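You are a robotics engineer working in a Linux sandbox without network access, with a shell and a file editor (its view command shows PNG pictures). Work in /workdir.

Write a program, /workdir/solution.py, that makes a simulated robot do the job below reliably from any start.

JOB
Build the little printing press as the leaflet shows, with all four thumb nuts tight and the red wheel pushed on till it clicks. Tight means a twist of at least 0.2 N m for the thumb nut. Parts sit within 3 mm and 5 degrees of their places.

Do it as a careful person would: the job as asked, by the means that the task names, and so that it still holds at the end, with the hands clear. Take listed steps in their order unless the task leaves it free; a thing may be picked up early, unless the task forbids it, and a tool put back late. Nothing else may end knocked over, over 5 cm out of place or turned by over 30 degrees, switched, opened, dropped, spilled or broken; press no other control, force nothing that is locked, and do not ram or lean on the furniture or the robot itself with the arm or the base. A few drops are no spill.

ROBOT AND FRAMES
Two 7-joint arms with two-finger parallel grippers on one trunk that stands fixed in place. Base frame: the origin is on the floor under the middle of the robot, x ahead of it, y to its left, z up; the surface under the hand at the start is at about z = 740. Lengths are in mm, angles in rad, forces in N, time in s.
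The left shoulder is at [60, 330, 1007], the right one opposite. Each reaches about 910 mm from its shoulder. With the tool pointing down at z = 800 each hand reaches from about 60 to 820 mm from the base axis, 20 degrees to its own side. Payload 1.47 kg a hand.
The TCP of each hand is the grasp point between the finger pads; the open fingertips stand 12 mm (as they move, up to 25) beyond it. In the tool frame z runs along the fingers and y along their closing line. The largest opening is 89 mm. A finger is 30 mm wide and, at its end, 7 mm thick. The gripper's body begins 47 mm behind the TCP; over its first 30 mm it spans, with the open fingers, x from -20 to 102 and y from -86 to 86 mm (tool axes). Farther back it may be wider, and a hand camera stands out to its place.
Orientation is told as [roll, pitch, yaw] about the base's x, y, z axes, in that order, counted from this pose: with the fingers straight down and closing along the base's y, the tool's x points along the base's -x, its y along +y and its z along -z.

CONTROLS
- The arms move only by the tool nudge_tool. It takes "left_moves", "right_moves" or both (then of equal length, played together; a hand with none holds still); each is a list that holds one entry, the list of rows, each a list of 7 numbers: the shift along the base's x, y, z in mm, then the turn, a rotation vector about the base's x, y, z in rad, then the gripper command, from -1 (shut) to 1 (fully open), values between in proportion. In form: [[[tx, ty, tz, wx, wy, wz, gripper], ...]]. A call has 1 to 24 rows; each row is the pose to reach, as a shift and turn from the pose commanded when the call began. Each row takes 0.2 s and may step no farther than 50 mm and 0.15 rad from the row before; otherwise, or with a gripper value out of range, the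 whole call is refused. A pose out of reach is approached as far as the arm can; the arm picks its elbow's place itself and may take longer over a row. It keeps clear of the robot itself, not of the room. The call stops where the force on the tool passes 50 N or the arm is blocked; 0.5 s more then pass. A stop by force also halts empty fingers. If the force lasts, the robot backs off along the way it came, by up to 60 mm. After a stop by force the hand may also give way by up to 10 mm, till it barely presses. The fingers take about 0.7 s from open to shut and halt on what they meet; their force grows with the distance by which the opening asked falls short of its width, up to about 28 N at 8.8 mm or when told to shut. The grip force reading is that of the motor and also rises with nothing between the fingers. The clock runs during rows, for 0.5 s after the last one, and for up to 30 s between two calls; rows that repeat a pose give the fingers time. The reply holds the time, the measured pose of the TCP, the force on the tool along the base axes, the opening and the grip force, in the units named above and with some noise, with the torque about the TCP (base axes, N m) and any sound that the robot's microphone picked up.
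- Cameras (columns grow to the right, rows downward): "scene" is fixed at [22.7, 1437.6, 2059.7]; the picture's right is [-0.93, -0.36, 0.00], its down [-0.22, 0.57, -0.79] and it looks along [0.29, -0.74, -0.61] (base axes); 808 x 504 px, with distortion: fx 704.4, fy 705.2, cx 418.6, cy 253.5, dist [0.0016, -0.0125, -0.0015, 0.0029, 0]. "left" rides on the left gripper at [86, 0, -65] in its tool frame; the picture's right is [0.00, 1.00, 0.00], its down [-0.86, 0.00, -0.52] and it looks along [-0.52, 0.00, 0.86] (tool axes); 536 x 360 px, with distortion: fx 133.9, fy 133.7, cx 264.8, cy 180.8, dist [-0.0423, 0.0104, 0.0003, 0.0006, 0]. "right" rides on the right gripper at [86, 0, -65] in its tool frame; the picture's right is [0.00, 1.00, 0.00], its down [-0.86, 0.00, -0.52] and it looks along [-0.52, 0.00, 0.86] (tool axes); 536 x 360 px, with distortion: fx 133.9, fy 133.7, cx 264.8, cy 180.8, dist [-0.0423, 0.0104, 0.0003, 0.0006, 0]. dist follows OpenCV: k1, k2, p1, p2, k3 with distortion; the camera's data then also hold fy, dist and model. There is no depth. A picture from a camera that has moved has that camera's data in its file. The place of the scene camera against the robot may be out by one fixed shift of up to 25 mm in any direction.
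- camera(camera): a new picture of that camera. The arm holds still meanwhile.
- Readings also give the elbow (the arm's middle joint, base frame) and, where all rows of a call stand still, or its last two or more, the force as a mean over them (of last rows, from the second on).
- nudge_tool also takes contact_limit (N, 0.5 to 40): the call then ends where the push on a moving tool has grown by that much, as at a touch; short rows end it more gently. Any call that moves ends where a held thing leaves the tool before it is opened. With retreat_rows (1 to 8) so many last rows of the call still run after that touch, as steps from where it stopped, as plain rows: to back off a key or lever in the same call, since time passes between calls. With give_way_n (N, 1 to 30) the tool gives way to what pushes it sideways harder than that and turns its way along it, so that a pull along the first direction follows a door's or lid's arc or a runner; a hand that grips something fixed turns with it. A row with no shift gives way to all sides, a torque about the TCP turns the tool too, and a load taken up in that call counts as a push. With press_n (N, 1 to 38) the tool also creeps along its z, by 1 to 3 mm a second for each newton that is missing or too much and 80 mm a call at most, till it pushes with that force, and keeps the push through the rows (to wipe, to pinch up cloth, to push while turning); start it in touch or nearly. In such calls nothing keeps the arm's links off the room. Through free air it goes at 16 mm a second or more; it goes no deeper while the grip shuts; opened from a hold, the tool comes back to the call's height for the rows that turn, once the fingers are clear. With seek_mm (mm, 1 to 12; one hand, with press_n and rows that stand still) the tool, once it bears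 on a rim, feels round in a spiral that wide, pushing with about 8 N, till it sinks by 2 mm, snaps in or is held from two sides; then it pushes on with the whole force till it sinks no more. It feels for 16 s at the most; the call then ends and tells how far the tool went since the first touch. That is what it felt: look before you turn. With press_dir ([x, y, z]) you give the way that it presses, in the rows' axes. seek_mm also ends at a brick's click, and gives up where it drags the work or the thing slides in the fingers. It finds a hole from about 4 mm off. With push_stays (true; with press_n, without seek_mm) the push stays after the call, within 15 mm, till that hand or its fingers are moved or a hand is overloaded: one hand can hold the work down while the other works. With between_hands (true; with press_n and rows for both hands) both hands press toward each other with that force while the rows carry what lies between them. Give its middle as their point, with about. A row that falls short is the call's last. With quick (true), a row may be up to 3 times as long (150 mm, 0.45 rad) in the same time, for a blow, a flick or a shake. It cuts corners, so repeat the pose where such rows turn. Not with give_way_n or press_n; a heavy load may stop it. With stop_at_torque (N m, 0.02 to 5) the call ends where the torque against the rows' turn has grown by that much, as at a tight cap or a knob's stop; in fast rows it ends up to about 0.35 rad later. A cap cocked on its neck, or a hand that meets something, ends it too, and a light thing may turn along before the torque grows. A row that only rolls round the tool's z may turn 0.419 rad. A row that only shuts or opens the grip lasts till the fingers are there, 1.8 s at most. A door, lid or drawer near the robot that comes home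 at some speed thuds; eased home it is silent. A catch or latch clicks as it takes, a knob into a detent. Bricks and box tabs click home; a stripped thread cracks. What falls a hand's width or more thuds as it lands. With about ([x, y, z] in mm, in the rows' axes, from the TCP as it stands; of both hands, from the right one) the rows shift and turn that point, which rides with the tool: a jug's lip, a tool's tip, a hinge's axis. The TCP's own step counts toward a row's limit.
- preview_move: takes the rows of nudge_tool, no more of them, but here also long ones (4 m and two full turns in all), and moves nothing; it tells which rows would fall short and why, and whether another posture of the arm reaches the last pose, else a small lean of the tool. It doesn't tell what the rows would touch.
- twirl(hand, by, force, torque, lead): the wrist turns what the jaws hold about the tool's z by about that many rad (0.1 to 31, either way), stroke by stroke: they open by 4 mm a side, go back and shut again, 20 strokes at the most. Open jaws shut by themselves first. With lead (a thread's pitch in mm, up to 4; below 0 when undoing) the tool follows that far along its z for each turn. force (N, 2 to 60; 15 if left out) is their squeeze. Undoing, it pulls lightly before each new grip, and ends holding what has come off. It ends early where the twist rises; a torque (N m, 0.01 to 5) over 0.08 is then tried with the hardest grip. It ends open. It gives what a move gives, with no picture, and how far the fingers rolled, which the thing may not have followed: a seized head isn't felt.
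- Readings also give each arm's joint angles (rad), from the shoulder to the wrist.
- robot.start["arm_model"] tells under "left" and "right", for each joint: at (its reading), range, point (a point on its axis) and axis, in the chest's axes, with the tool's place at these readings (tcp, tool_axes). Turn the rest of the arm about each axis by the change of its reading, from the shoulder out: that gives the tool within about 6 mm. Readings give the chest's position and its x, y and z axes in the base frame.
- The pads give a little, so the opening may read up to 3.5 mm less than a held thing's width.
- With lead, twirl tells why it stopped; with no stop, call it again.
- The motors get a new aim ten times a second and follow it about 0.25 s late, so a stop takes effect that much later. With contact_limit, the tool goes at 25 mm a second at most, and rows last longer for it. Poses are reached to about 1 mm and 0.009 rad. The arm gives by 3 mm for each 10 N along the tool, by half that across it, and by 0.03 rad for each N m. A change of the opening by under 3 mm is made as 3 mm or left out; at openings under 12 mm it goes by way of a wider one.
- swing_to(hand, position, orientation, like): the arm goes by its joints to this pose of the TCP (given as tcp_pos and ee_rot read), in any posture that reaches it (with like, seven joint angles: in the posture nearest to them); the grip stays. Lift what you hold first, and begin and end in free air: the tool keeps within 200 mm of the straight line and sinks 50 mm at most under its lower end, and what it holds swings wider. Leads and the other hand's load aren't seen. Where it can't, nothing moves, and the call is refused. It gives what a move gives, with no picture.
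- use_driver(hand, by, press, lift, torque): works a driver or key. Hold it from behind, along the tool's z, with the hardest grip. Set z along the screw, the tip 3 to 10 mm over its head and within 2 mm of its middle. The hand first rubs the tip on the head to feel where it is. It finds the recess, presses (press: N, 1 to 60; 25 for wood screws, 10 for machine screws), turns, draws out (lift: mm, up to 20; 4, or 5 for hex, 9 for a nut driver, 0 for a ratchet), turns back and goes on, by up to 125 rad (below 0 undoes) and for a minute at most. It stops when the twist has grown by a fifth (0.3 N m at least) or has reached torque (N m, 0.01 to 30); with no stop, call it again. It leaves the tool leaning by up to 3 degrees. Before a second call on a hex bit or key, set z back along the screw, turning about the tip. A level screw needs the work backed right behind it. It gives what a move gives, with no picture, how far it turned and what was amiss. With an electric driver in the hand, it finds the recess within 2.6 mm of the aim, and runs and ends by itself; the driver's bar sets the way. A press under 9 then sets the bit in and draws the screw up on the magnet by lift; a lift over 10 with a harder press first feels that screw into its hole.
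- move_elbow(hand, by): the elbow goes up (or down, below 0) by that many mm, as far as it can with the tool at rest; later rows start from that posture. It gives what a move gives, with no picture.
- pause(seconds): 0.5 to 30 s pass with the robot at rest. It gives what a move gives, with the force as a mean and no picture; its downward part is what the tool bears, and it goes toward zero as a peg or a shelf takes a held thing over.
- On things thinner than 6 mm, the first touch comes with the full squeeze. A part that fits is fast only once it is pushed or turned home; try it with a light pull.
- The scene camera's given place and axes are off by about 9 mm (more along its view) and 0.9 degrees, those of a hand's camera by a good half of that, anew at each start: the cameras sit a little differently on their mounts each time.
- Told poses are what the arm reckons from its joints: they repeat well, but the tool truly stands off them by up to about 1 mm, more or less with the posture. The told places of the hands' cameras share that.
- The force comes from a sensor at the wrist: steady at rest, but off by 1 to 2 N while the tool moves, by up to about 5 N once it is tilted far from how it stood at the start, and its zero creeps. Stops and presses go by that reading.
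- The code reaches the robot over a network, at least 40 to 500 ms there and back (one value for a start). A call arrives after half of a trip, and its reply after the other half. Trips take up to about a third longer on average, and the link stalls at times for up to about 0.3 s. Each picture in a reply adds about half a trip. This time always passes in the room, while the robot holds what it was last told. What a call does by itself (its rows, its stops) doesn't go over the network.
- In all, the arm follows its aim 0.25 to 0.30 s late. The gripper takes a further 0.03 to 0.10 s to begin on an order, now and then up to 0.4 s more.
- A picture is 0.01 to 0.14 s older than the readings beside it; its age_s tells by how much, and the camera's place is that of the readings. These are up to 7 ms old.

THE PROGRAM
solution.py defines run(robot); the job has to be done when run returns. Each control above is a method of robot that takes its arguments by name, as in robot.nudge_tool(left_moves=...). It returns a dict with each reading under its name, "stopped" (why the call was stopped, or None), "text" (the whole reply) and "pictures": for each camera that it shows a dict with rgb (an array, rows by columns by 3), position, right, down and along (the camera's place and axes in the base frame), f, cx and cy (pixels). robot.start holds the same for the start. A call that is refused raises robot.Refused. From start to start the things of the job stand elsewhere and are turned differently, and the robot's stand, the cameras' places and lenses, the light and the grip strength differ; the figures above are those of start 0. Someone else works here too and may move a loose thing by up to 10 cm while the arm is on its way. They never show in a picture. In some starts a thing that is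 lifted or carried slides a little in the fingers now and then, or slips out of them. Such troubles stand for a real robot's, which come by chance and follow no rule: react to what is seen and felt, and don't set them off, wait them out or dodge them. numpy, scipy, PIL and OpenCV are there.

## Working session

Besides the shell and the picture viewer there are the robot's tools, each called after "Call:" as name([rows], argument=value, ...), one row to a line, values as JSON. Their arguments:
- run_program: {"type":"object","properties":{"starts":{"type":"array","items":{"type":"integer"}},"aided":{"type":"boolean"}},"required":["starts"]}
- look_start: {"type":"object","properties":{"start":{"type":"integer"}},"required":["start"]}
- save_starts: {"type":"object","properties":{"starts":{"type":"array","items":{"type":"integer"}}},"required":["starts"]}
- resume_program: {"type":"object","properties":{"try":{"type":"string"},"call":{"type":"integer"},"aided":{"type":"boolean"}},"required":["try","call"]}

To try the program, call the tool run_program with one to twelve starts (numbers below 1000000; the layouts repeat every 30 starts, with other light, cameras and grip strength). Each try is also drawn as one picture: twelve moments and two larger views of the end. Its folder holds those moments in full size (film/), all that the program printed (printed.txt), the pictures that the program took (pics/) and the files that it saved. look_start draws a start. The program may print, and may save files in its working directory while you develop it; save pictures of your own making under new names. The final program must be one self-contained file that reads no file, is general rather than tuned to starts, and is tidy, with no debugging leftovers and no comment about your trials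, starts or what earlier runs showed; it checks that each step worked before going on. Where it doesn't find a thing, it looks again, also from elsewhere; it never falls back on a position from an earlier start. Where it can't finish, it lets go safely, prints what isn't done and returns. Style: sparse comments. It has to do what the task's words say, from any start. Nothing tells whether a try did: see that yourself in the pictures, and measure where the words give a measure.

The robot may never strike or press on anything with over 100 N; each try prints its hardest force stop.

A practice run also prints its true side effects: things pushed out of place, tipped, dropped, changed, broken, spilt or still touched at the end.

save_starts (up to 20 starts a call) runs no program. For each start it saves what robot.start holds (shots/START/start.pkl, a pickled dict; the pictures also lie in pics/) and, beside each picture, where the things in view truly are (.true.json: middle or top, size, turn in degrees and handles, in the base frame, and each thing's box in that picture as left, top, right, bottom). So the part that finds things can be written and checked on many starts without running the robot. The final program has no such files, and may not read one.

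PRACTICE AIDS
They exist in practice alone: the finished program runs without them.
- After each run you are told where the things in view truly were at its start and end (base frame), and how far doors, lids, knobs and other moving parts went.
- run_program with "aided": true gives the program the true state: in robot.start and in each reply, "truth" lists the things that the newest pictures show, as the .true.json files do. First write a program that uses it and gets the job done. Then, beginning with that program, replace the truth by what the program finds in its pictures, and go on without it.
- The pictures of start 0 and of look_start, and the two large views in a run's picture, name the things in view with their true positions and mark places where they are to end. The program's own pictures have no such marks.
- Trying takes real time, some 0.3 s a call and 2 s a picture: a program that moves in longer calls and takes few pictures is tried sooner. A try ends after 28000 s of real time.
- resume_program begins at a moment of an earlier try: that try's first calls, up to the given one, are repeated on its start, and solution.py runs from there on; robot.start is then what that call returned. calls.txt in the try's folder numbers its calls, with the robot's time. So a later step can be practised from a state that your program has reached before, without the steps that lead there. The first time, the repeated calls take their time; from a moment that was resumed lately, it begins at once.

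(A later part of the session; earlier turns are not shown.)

```bash
cd /workdir/dev; wc -l src/*.py; cat src/a_math.py src/b_solid.py src/c_parts.py
```

```text
   73 src/a_math.py
   86 src/b_solid.py
  157 src/c_parts.py
  194 src/d_arm.py
   26 src/e0_colours.py
  208 src/e_eye.py
  154 src/f_find.py
   90 src/g_plan.py
  140 src/h_rig.py
  353 src/i_job.py
 1481 total
"""Builds the proof press: bearings, rollers, bed, bridges, thumb nuts and hand wheel."""
import functools
import itertools

import cv2
import numpy as np
from scipy.spatial.transform import Rotation

EX, EY, EZ = np.eye(3)
DOWN = np.diag([-1.0, 1.0, -1.0])
TABLE = 740.0
HANDS = ("left", "right")
OPEN = 88.8
REACH = 643.0
HOVER = 55.0
PITCH = 1.0
STEP = 2 * np.pi / 45


def vec(*a):
    return np.array(a, float)


def unit(v):
    return v / np.maximum(np.linalg.norm(v, axis=-1, keepdims=True), 1e-12)


def rot(v):
    return cv2.Rodrigues(np.asarray(v, float))[0]


def rotvec(R):
    return Rotation.from_matrix(R).as_rotvec()


def wrap(a, period=2 * np.pi):
    return (a + period / 2) % period - period / 2


def pose(p=(0, 0, 0), R=np.eye(3)):
    T = np.eye(4)
    T[:3, :3], T[:3, 3] = R, p
    return T


def flat(x, y, z, yaw=0.0):
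    return pose((x, y, z), rot(EZ * yaw))


def inv(T):
    return pose(-T[:3, :3].T @ T[:3, 3], T[:3, :3].T)


def apply(T, P):
    return np.asarray(P, float) @ T[:3, :3].T + T[:3, 3]


def twist(d):
    return pose(d[:3], rot(d[3:]))


def shifted(T, d):
    return pose(T[:3, 3] + d, T[:3, :3])


def heading(T):
    return float(np.arctan2(T[1, 0], T[0, 0]))


def apart(A, B):
    return float(np.linalg.norm(A[:3, 3] - B[:3, 3])), float(np.linalg.norm(rotvec(A[:3, :3] @ B[:3, :3].T)))


# ---------------------------------------------------------------- shapes

def prism(outline, axis, lo, hi, stuff):
    """A convex outline in the two other axes, drawn out along `axis`."""
    outline = np.array(outline, float)
    return np.array([np.insert(outline, axis, v, axis=1) for v in (lo, hi)]), stuff


def box(x, y, z, stuff):
    return prism([(x[0], y[0]), (x[1], y[0]), (x[1], y[1]), (x[0], y[1])], 2, *z, stuff)


def rod(radius, axis, lo, hi, stuff, at=(0, 0), sides=24):
    a = np.arange(sides) * 2 * np.pi / sides
    return prism(np.c_[np.cos(a), np.sin(a)] * radius + at, axis, lo, hi, stuff)


class Solid:
    """A union of convex pieces, with sample points along their edges."""

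    def __init__(self, pieces, step=2.0):
        self.pieces = pieces
        self.stuff = np.array([stuff for _, stuff in pieces] + [""])
        self.corners = np.concatenate([rings.reshape(-1, 3) for rings, _ in pieces])
        self.low, self.high = self.corners.min(0), self.corners.max(0)
        self.middle = (self.low + self.high) / 2
        self.radius = np.linalg.norm(self.corners - self.middle, axis=1).max()
        normals, levels, edges, self.first, corner, face = [], [], [], [], 0, 0
        for (a, b), _ in pieces:
            n, i = len(a), np.arange(len(a))
            j = np.roll(i, -1)
            N = unit(np.vstack([np.cross(a[j] - a, b - a), np.cross(a[1] - a[0], a[2] - a[0]),
                                np.cross(b[1] - b[0], b[2] - b[0])]))
            on = np.vstack([a, a[0], b[0]])
            N *= np.sign(np.sum(N * (on - (a.mean(0) + b.mean(0)) / 2), 1))[:, None]
            normals.append(N)
            levels.append(np.sum(N * on, 1))
            edges.append(np.vstack([np.c_[i, j, i, 0 * i + n], np.c_[i + n, j + n, i, 0 * i + n + 1],
                                    np.c_[j, j + n, i, j]]) + (corner, corner, face, face))
            self.first.append(face)
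            corner, face = corner + 2 * n, face + n + 2
        self.normals, self.levels, edges = np.vstack(normals), np.concatenate(levels), np.vstack(edges)
        count = np.linalg.norm(self.corners[edges[:, 0]] - self.corners[edges[:, 1]], axis=1) // step + 1
        share = np.concatenate([(np.arange(c) + 0.5) / c for c in count])[:, None]
        edges = np.repeat(edges, count.astype(int), 0)
        a, b = self.corners[edges[:, 0]], self.corners[edges[:, 1]]
        points = a + (b - a) * share
        bare = self.distances(points) > -0.05
        self.points, self.tangents, self.flanks = points[bare], unit(b - a)[bare], self.normals[edges[bare, 2:]]
        self.probes = np.vstack([self.corners, self.points[::2]])

    def cast(self, origin, rays):
        """Range, piece and face normal at the first hit of each ray."""
        slope = (rays @ self.normals.T).astype(np.float32)
        slope[np.abs(slope) < 1e-7] = 1e-7
        t = (self.levels - self.normals @ origin).astype(np.float32) / slope
        entering = np.where(slope < 0, t, -np.inf)
        near = np.maximum.reduceat(entering, self.first, axis=1)
        far = np.minimum.reduceat(np.where(slope > 0, t, np.inf), self.first, axis=1)
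        near[(near >= far) | (near <= 0)] = np.inf
        piece, reach = near.argmin(1), near.min(1)
        face = (entering == reach[:, None]).argmax(1)
        return reach, np.where(np.isfinite(reach), piece, -1), self.normals[face]

    def distances(self, P):
        """A lower bound of each point's distance, negative inside."""
        return np.maximum.reduceat(P @ self.normals.T - self.levels, self.first, axis=1).min(1)

    def distance(self, P, cap):
        return self.distances(P[np.all((P > self.low - cap) & (P < self.high + cap), 1)]).min(initial=cap)


def clearance(movers, obstacles, cap):
    """The least distance, up to `cap`, between two lists of (solid, pose)."""
    least = cap
    for A, TA in movers:
        lowest = apply(TA, A.corners)[:, 2].min()
        least = min(least, lowest - TABLE)
        for B, TB in obstacles:
            if np.linalg.norm(apply(TA, A.middle) - apply(TB, B.middle)) < A.radius + B.radius + cap \
                    and lowest < apply(TB, B.corners)[:, 2].max() + cap:
                M = inv(TB) @ TA
                least = min(least, B.distance(apply(M, A.probes), cap), A.distance(apply(inv(M), B.probes), cap))
    return least




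# ---------------------------------------------------------------- the gripper and the kit

def fingertip(gap):
    return np.sqrt(55 ** 2 - (gap / 2 - 9) ** 2) - 29.9


@functools.lru_cache(None)
def gripper(gap):
    g, t = gap / 2, fingertip(gap)
    pieces = [prism([(-20, -47), (30, -47), (38, -90), (38, -170), (-38, -170), (-38, -100)], 1, -50, 50, "hand"),
              box((-55, -30), (-18, 18), (-113, -77), "hand"),
              rod(48, 2, -280, -165, "hand", sides=8)]
    for s in (-1, 1):
        finger = [(g, t), (g + 7, t), (g + 32, t - 58), (g + 32, t - 66), (g + 20, t - 66), (g, t - 42)]
        links = [(g + 5, t - 44), (g + 30, t - 54), (g + 42, t - 70), (g + 42, t - 80), (45, -100), (14, -76)]
        pieces += [prism(np.array(finger) * (s, 1), 0, -15, 15, "hand"),
                   prism(np.array(links) * (s, 1), 0, -17, 17, "hand")]
    camera = [box((76, 110), (-16, 16), (-98, -55), "hand"),
              prism([(30, -110), (80, -78), (92, -95), (30, -130)], 1, -14, 14, "hand")]
    return Solid(pieces + camera, 4.0), Solid(pieces[:1] + pieces[3:], 50.0)


def frame_pieces():
    half = [[(10.4, 50), (54, 50), (54, 128), (13.4, 128), (10.4, 123)],
            [(53, 50), (75.6, 50), (75.6, 84), (72.6, 88), (53, 88)],
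            [(74, 50), (86, 50), (86, 69), (74, 69)],
            [(84.4, 50), (104, 50), (104, 88), (87.4, 88), (84.4, 84)]]
    pieces = [box((-72, 72), (-125, 125), (0, 39), "wood")]
    for x in (-60, 60):
        pieces.append(box((x - 6, x + 6), (-104, 104), (38, 51), "green"))
        for s in (-1, 1):
            pieces += [prism(np.array(o) * (s, 1), 0, x - 6, x + 6, "green") for o in half]
            pieces.append(rod(3, 2, 127, 151, "steel", (x, s * 42), 12))
    return pieces


def bearing_pieces(floor, leg, stuff):
    """An H in plan; `leg` is the outline of one side of its U, without the flanges' outer edge."""
    half, top = leg[0][0], leg[-1][1]
    pieces = [box((-9.4, 9.4), (-half, half), floor, stuff)]
    for s in (-1, 1):
        pieces.append(prism(np.array(leg + [(10, top), (10, 0)]) * (s, 1), 0, -6.4, 6.4, stuff))
        for x in ((-9.4, -6.4), (6.4, 9.4)):
            pieces.append(prism(np.array(leg + [(15, top), (15, 0)]) * (s, 1), 0, *x, stuff))
    return pieces


def roller_pieces(radius, length, stuff, thick, end=-70.5):
    return [rod(thick, 0, end, 70.5, "steel", sides=12), rod(radius, 0, -length, length, stuff, sides=32)]


def wheel_pieces():
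    a = np.arange(31) * np.pi / 15
    u = np.c_[np.cos(a), np.sin(a)]
    pieces = [rod(11.5, 0, -9, 11.5, "red"), rod(9.3, 0, -11, -8, "cap", sides=16)]
    return pieces + [prism([p * 43, p * 52, q * 52, q * 43], 0, -5.6, 5.6, "red") for p, q in zip(u, u[1:])]


FRAME = Solid(frame_pieces())
BACKDROP = Solid([prism([(203, 0), (400, 0), (400, 340), (295, 340)], 1, -295, 205, "paper"),
                  box((270, 450), (-720, -460), (0, 120), "tins")], 12.0)
RACK = Solid([box((-41, 41), (-45, 45), (0, 11), "wood")], 5.0)
BED_REST = Solid([box((-66, 66), (-50, 50), (0, 16), "wood")], 5.0)
WHEEL_REST = Solid([box((-23, 23), (-46, 46), (0, 30), "wood")], 5.0)


class Kind:
    """How a sort of part looks, lies, may be pinched and goes into the frame.

    It comes to its seat against `way`, from `rise` off; it may be let go up to `drop` before it gets there,
    and is then still `short` of home. `play` is how far off it may be set in, along one or two axes."""

    def __init__(self, name, pieces, stuff, seats, rise, play, pinches, spin=None, flips=True, way=EZ, drop=2, short=0,
                 rest=None, shelf=0, tips=()):
        self.name, self.solid, self.stuff, self.seats, self.rise = name, Solid(pieces), stuff, seats, rise
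        self.spin, self.flips, self.way, self.drop, self.short = spin, flips, way, drop, short
        self.rest, self.shelf, self.tips = rest, shelf, [rot(np.radians(tip)) for tip in tips]
        self.width = min((self.solid.high - self.solid.low)[:2])
        spins = [np.eye(3)] if spin is None else [rot(spin * a) for a in np.radians(range(0, 360, 10))]
        self.turns = np.array([pose(R=rot(EZ * a) @ R) for a in (0, np.pi)[:1 + flips] for R in spins])
        if len(play) == 1:
            self.offsets = [play[0] * k * s for k in range(1, 5) for s in (1, -1)]
        else:
            self.offsets = [k * (play[0] * np.cos(a) + play[1] * np.sin(a))
                            for k in (1, 2) for a in np.arange(6 * k) * np.pi / 3 / k]
        self.grasps = []
        for centre, close, width, angles, sinks, aside, penalty in pinches:
            for sign, angle, (rank, sink) in itertools.product((1, -1), np.radians(angles), enumerate(sinks)):
                z = rot(close * angle) @ -EZ
                x = np.cross(close, z)
                G = pose(centre + aside * x + (sink - fingertip(width)) * z, np.c_[sign * x, sign * close, z])
                self.grasps.append((G, width, penalty + 0.05 * rank))
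        self.holds = np.array([G for G, _, _ in self.grasps])

    @functools.lru_cache(None)
    def fits(self, g):
        """Whether the part clears the hand in this grasp, but for the pads."""
        G, width, _ = self.grasps[g]
        hand = gripper(round(width + 4))[0]
        return min(hand.distance(apply(inv(G), self.solid.probes), 1), self.solid.distance(apply(G, hand.probes), 1)) > 0.1

    def lying(self, R, shelf=0):
        return pose(vec(0, 0, TABLE + shelf - (self.solid.corners @ R[2]).min()) - R @ self.solid.middle * (1, 1, 0), R)


def pinch(centre, close, width, sinks, angles=range(-60, 61, 5), aside=0, penalty=0):
    """Fingers that close on a part along one of its axes, lean about it and sink past `centre`."""
    return vec(*centre), close, width, angles, sinks, aside, penalty


def bearing_pinches(z):
    return [pinch((0, 0, z), EX, 18.7, (4, 2, 0, -2, -4), ALL_ROUND), pinch((0, 0, z), EY, 30, (4, 1), ALL_ROUND, penalty=0.5)]


def roller(name, radius, pieces, stuff, seats, rise, flips=True):
    return Kind(name, pieces, stuff, seats, rise, [EX], [pinch((0, 0, 0), EY, 2 * radius, (0.3 * radius + 0.8, 0.25 * radius))],
                EX, flips, rest=RACK, shelf=8)


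ALL_ROUND = range(-180, 180, 5)
TIPPED = [(0, 90, 0), (90, 0, 0), (180, 0, 0)]
BRONZE = Kind("bronze bearing", bearing_pieces((0, 7.7), [(5.1, 0), (5.1, 16.3), (8.2, 20)], "bronze"), "bronze",
              [(60, 0, 51), (-60, 0, 51)], 83, [0.6 * EX], bearing_pinches(10), drop=66, tips=TIPPED)
DRIVE = roller("drive roller", 18, roller_pieces(18, 49.5, "steel", 5, -99) + [rod(9, 0, -79, -73, "steel", sides=12)],
               "steel", [(0, 0, 64)], 86, flips=False)
GUIDE = roller("guide roller", 9, roller_pieces(9, 52.3, "orange", 4), "orange", [(0, 80, 73), (0, -80, 73)], 28)
BED = Kind("bed", [box((-53, 53), (-110, 110), (0, 6), "brown")]
           + [box((-40, 40), (y - 5.7, y + 5.7), (6, 22), "steel") for y in (-104, 104)], "brown",
           [(0, 0, 82)], 78, [EX], [pinch((0, 104, 14), EY, 12, (5.5, 3.5, 1.5, -1))], rest=BED_REST, shelf=16)
TOP = roller("top roller", 20, roller_pieces(20, 49.5, "rubber", 4.6), "rubber", [(0, 0, 108)], 45)
WHITE = Kind("white bearing", bearing_pieces((13.2, 26), [(5.6, 0), (5.6, 26)], "white"), "white",
             [(60, 0, 100), (-60, 0, 100)], 34, [0.6 * EX], bearing_pinches(18), drop=22, tips=TIPPED)
BRIDGE = Kind("bridge", [box((-10, 10), (-54, 54), (0, 8), "black"), rod(6.6, 2, 7, 25.7, "steel", sides=16)]
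              + [rod(4.1, 2, 7, 8.02, "hole", (0, y), 12) for y in (-42, 42)], "black",
              [(60, 0, 128), (-60, 0, 128)], 29, [1.3 * EX, 1.3 * EY],
              [pinch((0, 0, 4), EX, 20, (2, 0.5, -1), ALL_ROUND), pinch((0, 0, 17), EY, 13.4, (6, 3), ALL_ROUND, penalty=0.5)],
              drop=8, tips=[(0, 90, 0)])
NUT = Kind("thumb nut", [rod(12.3, 2, 0, 15, "yellow"), rod(3.1, 2, 14, 15.02, "hole", sides=12)], "yellow",
           [(x, y, 136) for x in (60, -60) for y in (42, -42)], 15, [1.1 * EX, 1.1 * EY],
           [pinch((0, 0, 7.5), EY, 24.8, (4.5, 3, 1.5))], EZ, False, short=6, tips=[(0, 90, 0)])
WHEEL = Kind("wheel", wheel_pieces(), "red", [(-90, 0, 64)], 24, [1.2 * EY, 1.2 * EZ],
             [pinch((-5.8, 0, -0.7), EY, 22.6, (0,), range(-65, -24, 5), 15),
              pinch((-5.8, 0, -0.7), EY, 22.6, (0,), range(-20, -4, 5), 15, 0.6)], EX, False, -EX, short=3,
             rest=WHEEL_REST, shelf=6, tips=[(0, 90, 0), (0, -90, 0)])
KINDS = (BRONZE, DRIVE, GUIDE, BED, TOP, WHITE, BRIDGE, NUT, WHEEL)


class Thing:
    def __init__(self, kind, T):
        self.kind, self.solid, self.T = kind, kind.solid, T
        self.seat = self.hold = self.width = None

    @property
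    def middle(self):
        return apply(self.T, self.solid.middle)
```

```bash
cd /workdir/dev; cat src/d_arm.py src/g_plan.py
```

```text
# ---------------------------------------------------------------- arms

class Trouble(Exception):
    """A step did not go as planned."""


class Stuck(Exception):
    """The job can't go on."""


def stance(T):
    """A tool pose as position, lean (a level rotation vector) and yaw."""
    axis = np.cross(-EZ, T[:3, 2])
    lean = unit(axis) * np.arctan2(np.linalg.norm(axis), -T[2, 2])
    return np.r_[T[:3, 3], lean[:2], heading(rot(-lean) @ T[:3, :3] @ DOWN)]


def tool_pose(s):
    return pose(s[:3], rot((s[3], s[4], 0)) @ rot(EZ * s[5]) @ DOWN)


def spread(way, pace):
    """Poses along straight legs between stances, each leg eased in and out."""
    poses = []
    for a, b in zip(way, way[1:]):
        d = b - a
        size = max(np.linalg.norm(d[:3]) / 48, (np.linalg.norm(d[3:5]) + abs(d[5])) / 0.145) / pace
        if size > 1e-3:
            steps = np.ones(int(size) + 2 if size > 0.3 else 1)
            steps[[0, -1]] = 0.5
            poses += [tool_pose(a + d * s) for s in np.cumsum(steps) / steps.sum()]
    return poses


class Arm:
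    def __init__(self, rig, hand):
        self.rig, self.hand = rig, hand
        model, chest = rig.reading["arm_model"][hand], vec(*rig.reading["chest position"])
        self.zero, self.limits = np.array(model["at"]), np.array(model["range"])
        self.pivots, self.axes = np.array(model["point"]) + chest, unit(np.array(model["axis"]))
        self.tool = pose(np.array(model["tcp"]) + chest, np.array(model["tool_axes"]).T)
        self.shoulder = self.pivots[0]
        self.side = np.sign(self.shoulder[1])
        self.asked, self.load, self.mount = OPEN, None, np.eye(4)

    def get(self, name):
        return np.array(self.rig.reading[f"{self.hand}_{name}"], float)

    @property
    def T(self):
        return pose(self.get("tcp_pos"), Rotation.from_euler("xyz", self.get("ee_rot")).as_matrix() @ DOWN)

    @property
    def q(self):
        return self.get("joint angles")

    @property
    def gap(self):
        return float(np.clip(self.get("finger_gap"), 0, OPEN))

    @property
    def force(self):
        return self.get("force")

    def chain(self, q):
        R, t, axes, pivots = np.eye(3), np.zeros(3), [], []
        for axis, pivot, angle in zip(self.axes, self.pivots, q - self.zero):
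            axes.append(R @ axis)
            pivots.append(R @ pivot + t)
            turn = rot(axis * angle)
            t, R = t + R @ (pivot - turn @ pivot), R @ turn
        return pose(t, R) @ self.tool, np.array(axes), np.array(pivots)

    def stretch(self, T):
        """How far the wrist would be from the shoulder."""
        back = T[..., :3, 3] - 246.8 * T[..., :3, 2] - self.shoulder
        along = np.sum(back * T[..., :3, 2], -1)
        return np.hypot(along, np.sqrt(np.maximum(np.sum(back ** 2, -1) - along ** 2, 0)) - 76)

    def solve(self, q, T, free=1.0):
        """The least joint motion that brings the tool to T, as the robot would make it."""
        scale = vec(1e-3, 1e-3, 1e-3, 0.3, 0.3, 0.3)
        for _ in range(10):
            now, axes, pivots = self.chain(q)
            error = np.r_[T[:3, 3] - now[:3, 3], cv2.Rodrigues(T[:3, :3] @ now[:3, :3].T)[0][:, 0]] * scale
            if np.abs(error).max() < 5e-4:
                return q, np.linspace(pivots[4], pivots[3], 10)
            J = np.vstack([np.cross(axes, now[:3, 3] - pivots).T, axes.T]) * scale[:, None] * free
            q = q + J.T @ np.linalg.solve(J @ J.T + 1e-5 * np.eye(6), error)
        return q, None

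    def follow(self, q, poses, obstacles=()):
        """The joint angles after these poses, or None if the arm can't follow them."""
        low, high = np.minimum(self.limits[:, 0] + 0.07, self.q - 0.1), np.maximum(self.limits[:, 1] - 0.07, self.q + 0.1)
        for T in poses:
            q, forearm = self.solve(q, T)
            if forearm is None or np.any(q < low) or np.any(q > high) \
                    or not 250 < np.linalg.norm(forearm[0] - self.shoulder) < REACH + 3:
                return None
            lowest = forearm[:, 2].min() - TABLE
            if lowest < 80 or lowest < 300 and any(B.distance(apply(inv(TB), forearm), 80) < 70 for B, TB in obstacles):
                return None
        return q

    def upright(self, T, obstacles=()):
        """Joint angles for this pose with the elbow on top, or None."""
        s = stance(T)
        q = vec(np.arctan2(s[1] - self.shoulder[1], s[0] - self.shoulder[0]), 0.2, 0, 1.6, 0, 1.0, 0)
        seed, axes, _ = self.chain(q)
        q[6] = np.sign(axes[6, 2]) * wrap(s[5] - stance(seed)[5])
        a = stance(self.chain(q)[0])
        s[5] = a[5] + wrap(s[5] - a[5])
        for share in (0.35, 0.7, 1.0):
            q, _ = self.solve(q, tool_pose(a + (s - a) * share), vec(1, 1, 0, 1, 1, 1, 1))
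        q[6] = wrap(q[6])
        return self.follow(q, [T], obstacles)

    def raised(self, s, height):
        s = np.r_[s[:2], max(height, s[2]), s[3:]]
        for _ in range(40):
            if self.stretch(tool_pose(s)) <= REACH:
                break
            s[:2] -= 5 * unit(s[:2] - self.shoulder[:2])
        return s

    def route(self, here, q, goal, body, obstacles):
        """Poses that take `body` (solids riding on the tool) clear of everything to `goal`, and the joints there."""
        def room(T):
            return clearance([(S, T @ M) for S, M in body], obstacles, 14)

        a, b = stance(here), stance(goal)
        turn = wrap(b[5] - a[5])
        ends = [(here[:3, 3], room(here) - 1.5), (goal[:3, 3], room(goal) - 1.5)]
        for b[5] in (a[5] + turn, a[5] + turn - np.copysign(2 * np.pi, turn)):
            for rise in (None, 0, 30, 60, 100, 150, 210):
                height = max(a[2], b[2]) + (rise or 0)
                way = [a, b] if rise is None else [a, self.raised(a, height), self.raised(b, height), b]
                if all(room(T) >= min([12] + [r + 0.2 * max(0, np.linalg.norm(T[:2, 3] - p[:2]) - 8) for p, r in ends])
                       for T in spread(way, 0.35)):
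                    poses = spread(way, 0.7 if len(body) > 1 else 1.0)
                    after = self.follow(q, poses, obstacles)
                    if after is not None:
                        return poses, after
                    if rise:
                        break
        return None

    def send(self, poses, gaps=None, **mode):
        """Runs rows through these poses; False if they were cut short."""
        origin, done = self.T, 0
        gaps = np.broadcast_to(self.asked if gaps is None else gaps, len(poses))
        while done < len(poses):
            rows = []
            for T, gap in zip(poses[done:done + 24], gaps[done:]):
                turn = rotvec(T[:3, :3] @ origin[:3, :3].T)
                if np.linalg.norm(turn) > 2.6:
                    break
                rows.append(np.r_[T[:3, 3] - origin[:3, 3], turn, np.clip(2 * gap / OPEN - 1, -1, 1)].tolist())
            done += len(rows)
            origin, self.asked = poses[done - 1], float(gaps[done - 1])
            reply = self.rig.call("nudge_tool", **{f"{self.hand}_moves": [rows]}, **mode)
            self.check_load()
            if reply["stopped"] or "out of reach" in reply["text"]:
                return False
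        return True

    def check_load(self):
        if self.load and abs(self.gap - self.load.width) > 3:
            raise Trouble(f"the {self.load.kind.name} slipped")

    def line(self, *goals, pace=0.6, hold=1, gap=None, **mode):
        way = np.array([stance(T) for T in (self.T, *goals)])
        way[:, 5] = np.unwrap(way[:, 5])
        return self.send(spread(way, pace) + [goals[-1]] * hold, gap, **mode)

    def creep(self, goal, limit=4):
        """Goes slowly towards `goal` till something is touched; tells how far it stays off."""
        self.line(goal, pace=0.06, contact_limit=limit)
        return apart(self.T, goal)[0]

    def back(self, by):
        """Draws the tool back along the fingers, as far as the arm reaches."""
        self.line(tool_pose(self.raised(stance(self.T @ flat(0, 0, -by)), 0)), hold=0)

    def jaws(self, gap):
        self.load = None
        self.send([self.T], gap)

    def swing(self, T):
        self.rig.call("swing_to", hand=self.hand, position=T[:3, 3].tolist(), like=self.upright(T).tolist(),
                      orientation=Rotation.from_matrix(T[:3, :3] @ DOWN).as_euler("xyz").tolist())
        self.check_load()


# ---------------------------------------------------------------- choosing grasps

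class Stop:
    """All ways for one arm to stand at a part, to take it or to leave it; checked as they are asked for."""

    def __init__(self, arm, thing, T, obstacles, rise=None, way=EZ, drop=0):
        self.arm, self.thing, self.obstacles, self.rise, self.way, self.drop = arm, thing, obstacles, rise, way, drop
        self.kind = kind = thing.kind
        self.parts = T @ kind.turns
        self.tools = tools = self.parts @ kind.holds[:, None]
        lifted = tools.copy()
        lifted[..., :3, 3] += way * (rise or 28)
        stretch = np.maximum(arm.stretch(tools), arm.stretch(lifted))
        lean = np.arccos(np.clip(-tools[..., 2, 2], -1, 1))
        inward = np.sum(tools[..., :2, 0] * unit(arm.shoulder[:2] - tools[..., :2, 3]), -1)
        self.cost = lean ** 2 + 0.3 * lean + 0.01 * np.maximum(stretch - REACH + 20, 0) + 2 * np.maximum(inward - 0.9, 0)
        self.cost[(stretch > REACH) | (lean > 1.15)] = np.inf
        self.checked, self.detail = np.zeros(self.cost.shape, bool), np.zeros(self.cost.shape)

    def check(self, g, v):
        """Checks one way; like ways that aren't checked yet then count as less hopeful."""
        if not self.kind.fits(g):
            self.cost[g] = np.inf
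            return 0
        tool, width = self.tools[g, v], self.kind.grasps[g][1]
        extra, detail = (self.leaving if self.rise else self.taking)(tool, width)
        unlike = np.abs(self.tools - tool)
        turn, same = unlike[..., :3, :3].max((2, 3)), ~self.checked & (unlike.max((2, 3)) < 1e-3)
        self.cost[same] += extra
        self.checked[same], self.detail[same] = True, detail
        self.cost[~self.checked] += 0.002 + 0.3 * min(extra, 0.3) * np.exp(-(turn[~self.checked] / 0.2) ** 2)
        return 1

    def room(self, gap, *tools):
        least = 5.0
        for T in tools:
            if least > 1.4:
                least = min(least, clearance([(gripper(round(gap))[0], T)], self.obstacles, 5))
        return least

    def taking(self, tool, width):
        room = self.room(width, tool, shifted(tool, 15 * EZ))
        if room > 1.4:
            for spare in (24, 16, 10):
                wide = self.room(width + spare, *(tool @ flat(0, 0, -d) for d in (0, 20, HOVER)))
                if wide > (3.5 if spare > 10 else 2):
                    if self.arm.upright(tool, self.obstacles) is not None:
                        return 0.01 * (24 - spare) + 0.04 * (10 - room - wide), width + spare
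                    break
        return np.inf, 0

    def leaving(self, seated, width):
        drops = [d for d in (0, 2, 4, 6, 8, 10, 12, 14, 16, 19, 22, 28, 36, 46, 56, 66) if d <= self.drop]
        if self.room(width + 9, shifted(seated, self.way * self.drop)) > 1.4:
            for drop in drops:
                tool = shifted(seated, self.way * drop)
                room = self.room(width + 9, tool, tool @ flat(0, 0, -18))
                if room > (2.4 if drop < self.drop else 1.4):
                    room = min(room, self.room(width, *(shifted(seated, self.way * h) for h in np.linspace(drop, self.rise, 3))))
                    if room > 1.4 and self.arm.upright(tool, self.obstacles) is not None:
                        return 0.02 * drop + 0.04 * (5 - room), drop
        return np.inf, 0


class Plan:
    def __init__(self, source, target, g, v, w):
        self.arm, (self.hold, self.width, _) = source.arm, source.kind.grasps[g]
        self.thing, self.turn, self.gap = source.thing, source.kind.turns[v], source.detail[g, v]
        self.goal, self.drop, self.rise, self.way = target.parts[w], target.detail[g, w], target.rise, target.way


def best_plan(pairs, patience=600):
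    """A cheap grasp that works at both stops of one of these pairs, or None."""
    penalty = np.array([p for _, _, p in pairs[0][0].kind.grasps])
    while patience > 0:
        totals = np.array([a.cost.min(1) + b.cost.min(1) + penalty for a, b in pairs])
        if not np.isfinite(totals.min()):
            break
        k, g = np.unravel_index(totals.argmin(), totals.shape)
        a, b = pairs[k]
        v, w = a.cost[g].argmin(), b.cost[g].argmin()
        if not a.checked[g, v]:
            patience -= a.check(g, v)
        elif not b.checked[g, w]:
            patience -= b.check(g, w)
        else:
            return Plan(a, b, g, v, w)
    return None
```

```bash
cd /workdir/dev; cat src/h_rig.py
```

```text
# ---------------------------------------------------------------- moving and looking about the table

class Rig:
    """The robot and what it knows of the table."""

    def __init__(self, robot):
        self.robot, self.reading = robot, dict(robot.start)
        self.arms = [Arm(self, hand) for hand in HANDS]
        self.F, self.things, self.rests, self.busy = None, [], [], None
        self.lost, self.fallen = {}, set()

    def call(self, name, **arguments):
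        try:
            reply = getattr(self.robot, name)(**arguments)
        except self.robot.Refused as refusal:
            raise Trouble(f"the robot refused: {refusal}")
        self.reading.update({"heard": None, **reply})
        return reply

    def look(self, arm):
        return View(self.call("camera", camera=arm.hand)["pictures"][arm.hand], arm)

    def loose(self, kind):
        return [t for t in self.things if t.kind is kind and t.seat is None]

    def solids(self, *but):
        return [(FRAME, self.F), (BACKDROP, self.F)] + [(t.solid, t.T) for t in self.things if t not in but]

    def obstacles(self, *but):
        return self.solids(*but) + self.rests if self.F is not None else []

    def parking(self, arm):
        return tool_pose(vec(360, 470 * arm.side, 1030, 0, 0, 1.57 * arm.side))

    def park(self):
        if self.busy:
            self.travel(self.busy, self.parking(self.busy), hold=0)
        self.busy = None

    def travel(self, arm, goal, gap=None, hold=2):
        """Goes through free air to `goal`: straight where the arm stays well placed, else by its joints, high up."""
        if self.busy is not arm:
            self.park()
        self.busy, load = arm, arm.load
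        body = [(gripper(round(max(arm.gap, gap or 0)))[0], np.eye(4))] + ([(load.solid, load.hold)] if load else [])
        obstacles = self.obstacles(load)
        route = arm.route(arm.T, arm.q, goal, body, obstacles)
        upright = arm.upright(goal)
        if route is None or upright is not None and np.abs(route[1] - upright)[:6].max() > (1.0 if load else 0.6):
            here, there = (tool_pose(arm.raised(stance(T), 1030)) for T in (arm.T, goal))
            start = arm.upright(there)
            up = arm.route(arm.T, arm.q, here, body, obstacles)
            down = start is not None and arm.route(there, start, goal, body, obstacles)
            if up and down:
                if not arm.send(up[0]):
                    raise Trouble("the arm was stopped on its way up")
                arm.swing(there)
                route = arm.route(arm.T, arm.q, goal, body, obstacles) or down
        if route is None:
            raise Trouble("there is no free way")
        if not arm.send(route[0] + [goal] * max(hold, not route[0]), gap):
            raise Trouble("the arm was stopped on its way")

    def tour(self, arm, stances):
        """Pictures from those of these stances that the arm gets to."""
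        for s in stances:
            try:
                self.travel(arm, tool_pose(arm.raised(vec(*s), 0)), OPEN)
            except Trouble:
                continue
            yield self.look(arm)

    def round_trip(self, arm, shift=0):
        (x, y), s = self.F[:2, 3] + shift, arm.side
        return list(self.tour(arm, [
            (520, y + 330 * s, 990, 0, 0, 0.7 * s), (x - 20, y + 10 * s, 935, 0, 0, (0.45 if y * s < 230 else 0.9) * s),
            (x - 10, y, 935, 0, 0, 1.57 * s), (x + 20, y, 935, 0, -0.4, 3.14 * s),
            (x + 30, y + 280 * s, 960, 0, -0.5, 3.14 * s), (450, y + 230 * s, 960, 0, -0.5, 3.14 * s)]))

    def survey(self):
        """Finds the frame, sets the hand cameras right by it, and finds the parts."""
        views = [View(self.reading["pictures"][arm.hand], arm) for arm in self.arms]
        for arm in self.arms:
            arm.swing(self.parking(arm))
        self.F = find_frame(views)
        for arm, y in itertools.product(self.arms, (0, 250)):
            if self.F is None:
                self.F = find_frame(list(self.tour(arm, [(480, y * arm.side, 1100, 0, 0, a * arm.side) for a in (0.7, 1.57)])))
        if self.F is None:
            raise Trouble("the frame was not found")
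        views, fits = [], []
        for arm in self.arms:
            own = self.round_trip(arm)
            if len(own) < 3:
                raise Trouble("the frame can't be looked at")
            F, _ = calibrate(own, self.F, (14, 10, 8, 6, 4, 3))
            F, support = calibrate(own, F, (2, 1.5, 1.5))
            views += own
            fits.append((support - 0.002 * np.linalg.norm(F[:3, 3] - arm.shoulder), F))
        self.F = max(fits, key=lambda fit: fit[0])[1]
        self.scan(views)

    def scan(self, views, kinds=None):
        """Forgets the loose parts that these pictures show to be gone, and looks in them for the missing ones."""
        for thing in [t for t in self.things if t.seat is None]:
            colour, pixels = likeness(thing.solid, thing.T, views, self.solids(thing))
            if pixels > 100 and colour < -0.3:
                self.forget(thing)
        for kind in kinds or (WHEEL, BED, TOP, GUIDE, DRIVE, BRIDGE, WHITE, NUT, BRONZE):
            wanted = len(kind.seats) - sum(t.kind is kind for t in self.things)
            for _, T in discover(kind, wanted, views, self.solids(), self.F, kind in self.fallen)[:wanted] if wanted else ():
                self.things.append(Thing(kind, T))
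                if kind.rest and kind not in self.lost:
                    self.rests.append((kind.rest, flat(T[0, 3], T[1, 3], TABLE, heading(T))))

    def forget(self, thing):
        self.things.remove(thing)
        self.lost[thing.kind] = thing.middle

    def search(self, kind):
        """Looks for a part of this kind: where one was last seen, then all over the table."""
        if kind in self.lost:
            x, y, _ = self.lost[kind]
            arm = min(self.arms, key=lambda a: abs(y - a.shoulder[1]) - 150 * (a is self.busy))
            views, s = [], arm.side
            for view in self.tour(arm, [(x, y, 940, 0, 0, 1.57 * s), (x - 70, y + 60 * s, 940, 0, 0, 0.7 * s),
                                        (x - 20, y - 70 * s, 940, 0, -0.2, 2.6 * s)]):
                views.append(view)
                if len(views) > 1:
                    self.scan(views)
                    if self.loose(kind):
                        return
        self.fallen.add(kind)
        for shift in (vec(0, 0), vec(60, -110), vec(-80, 110)):
            self.scan([view for arm in sorted(self.arms, key=lambda a: a is not self.busy) for view in self.round_trip(arm, shift)])
            if self.loose(kind):
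                return
        raise Stuck(f"no {kind.name} was found")
```

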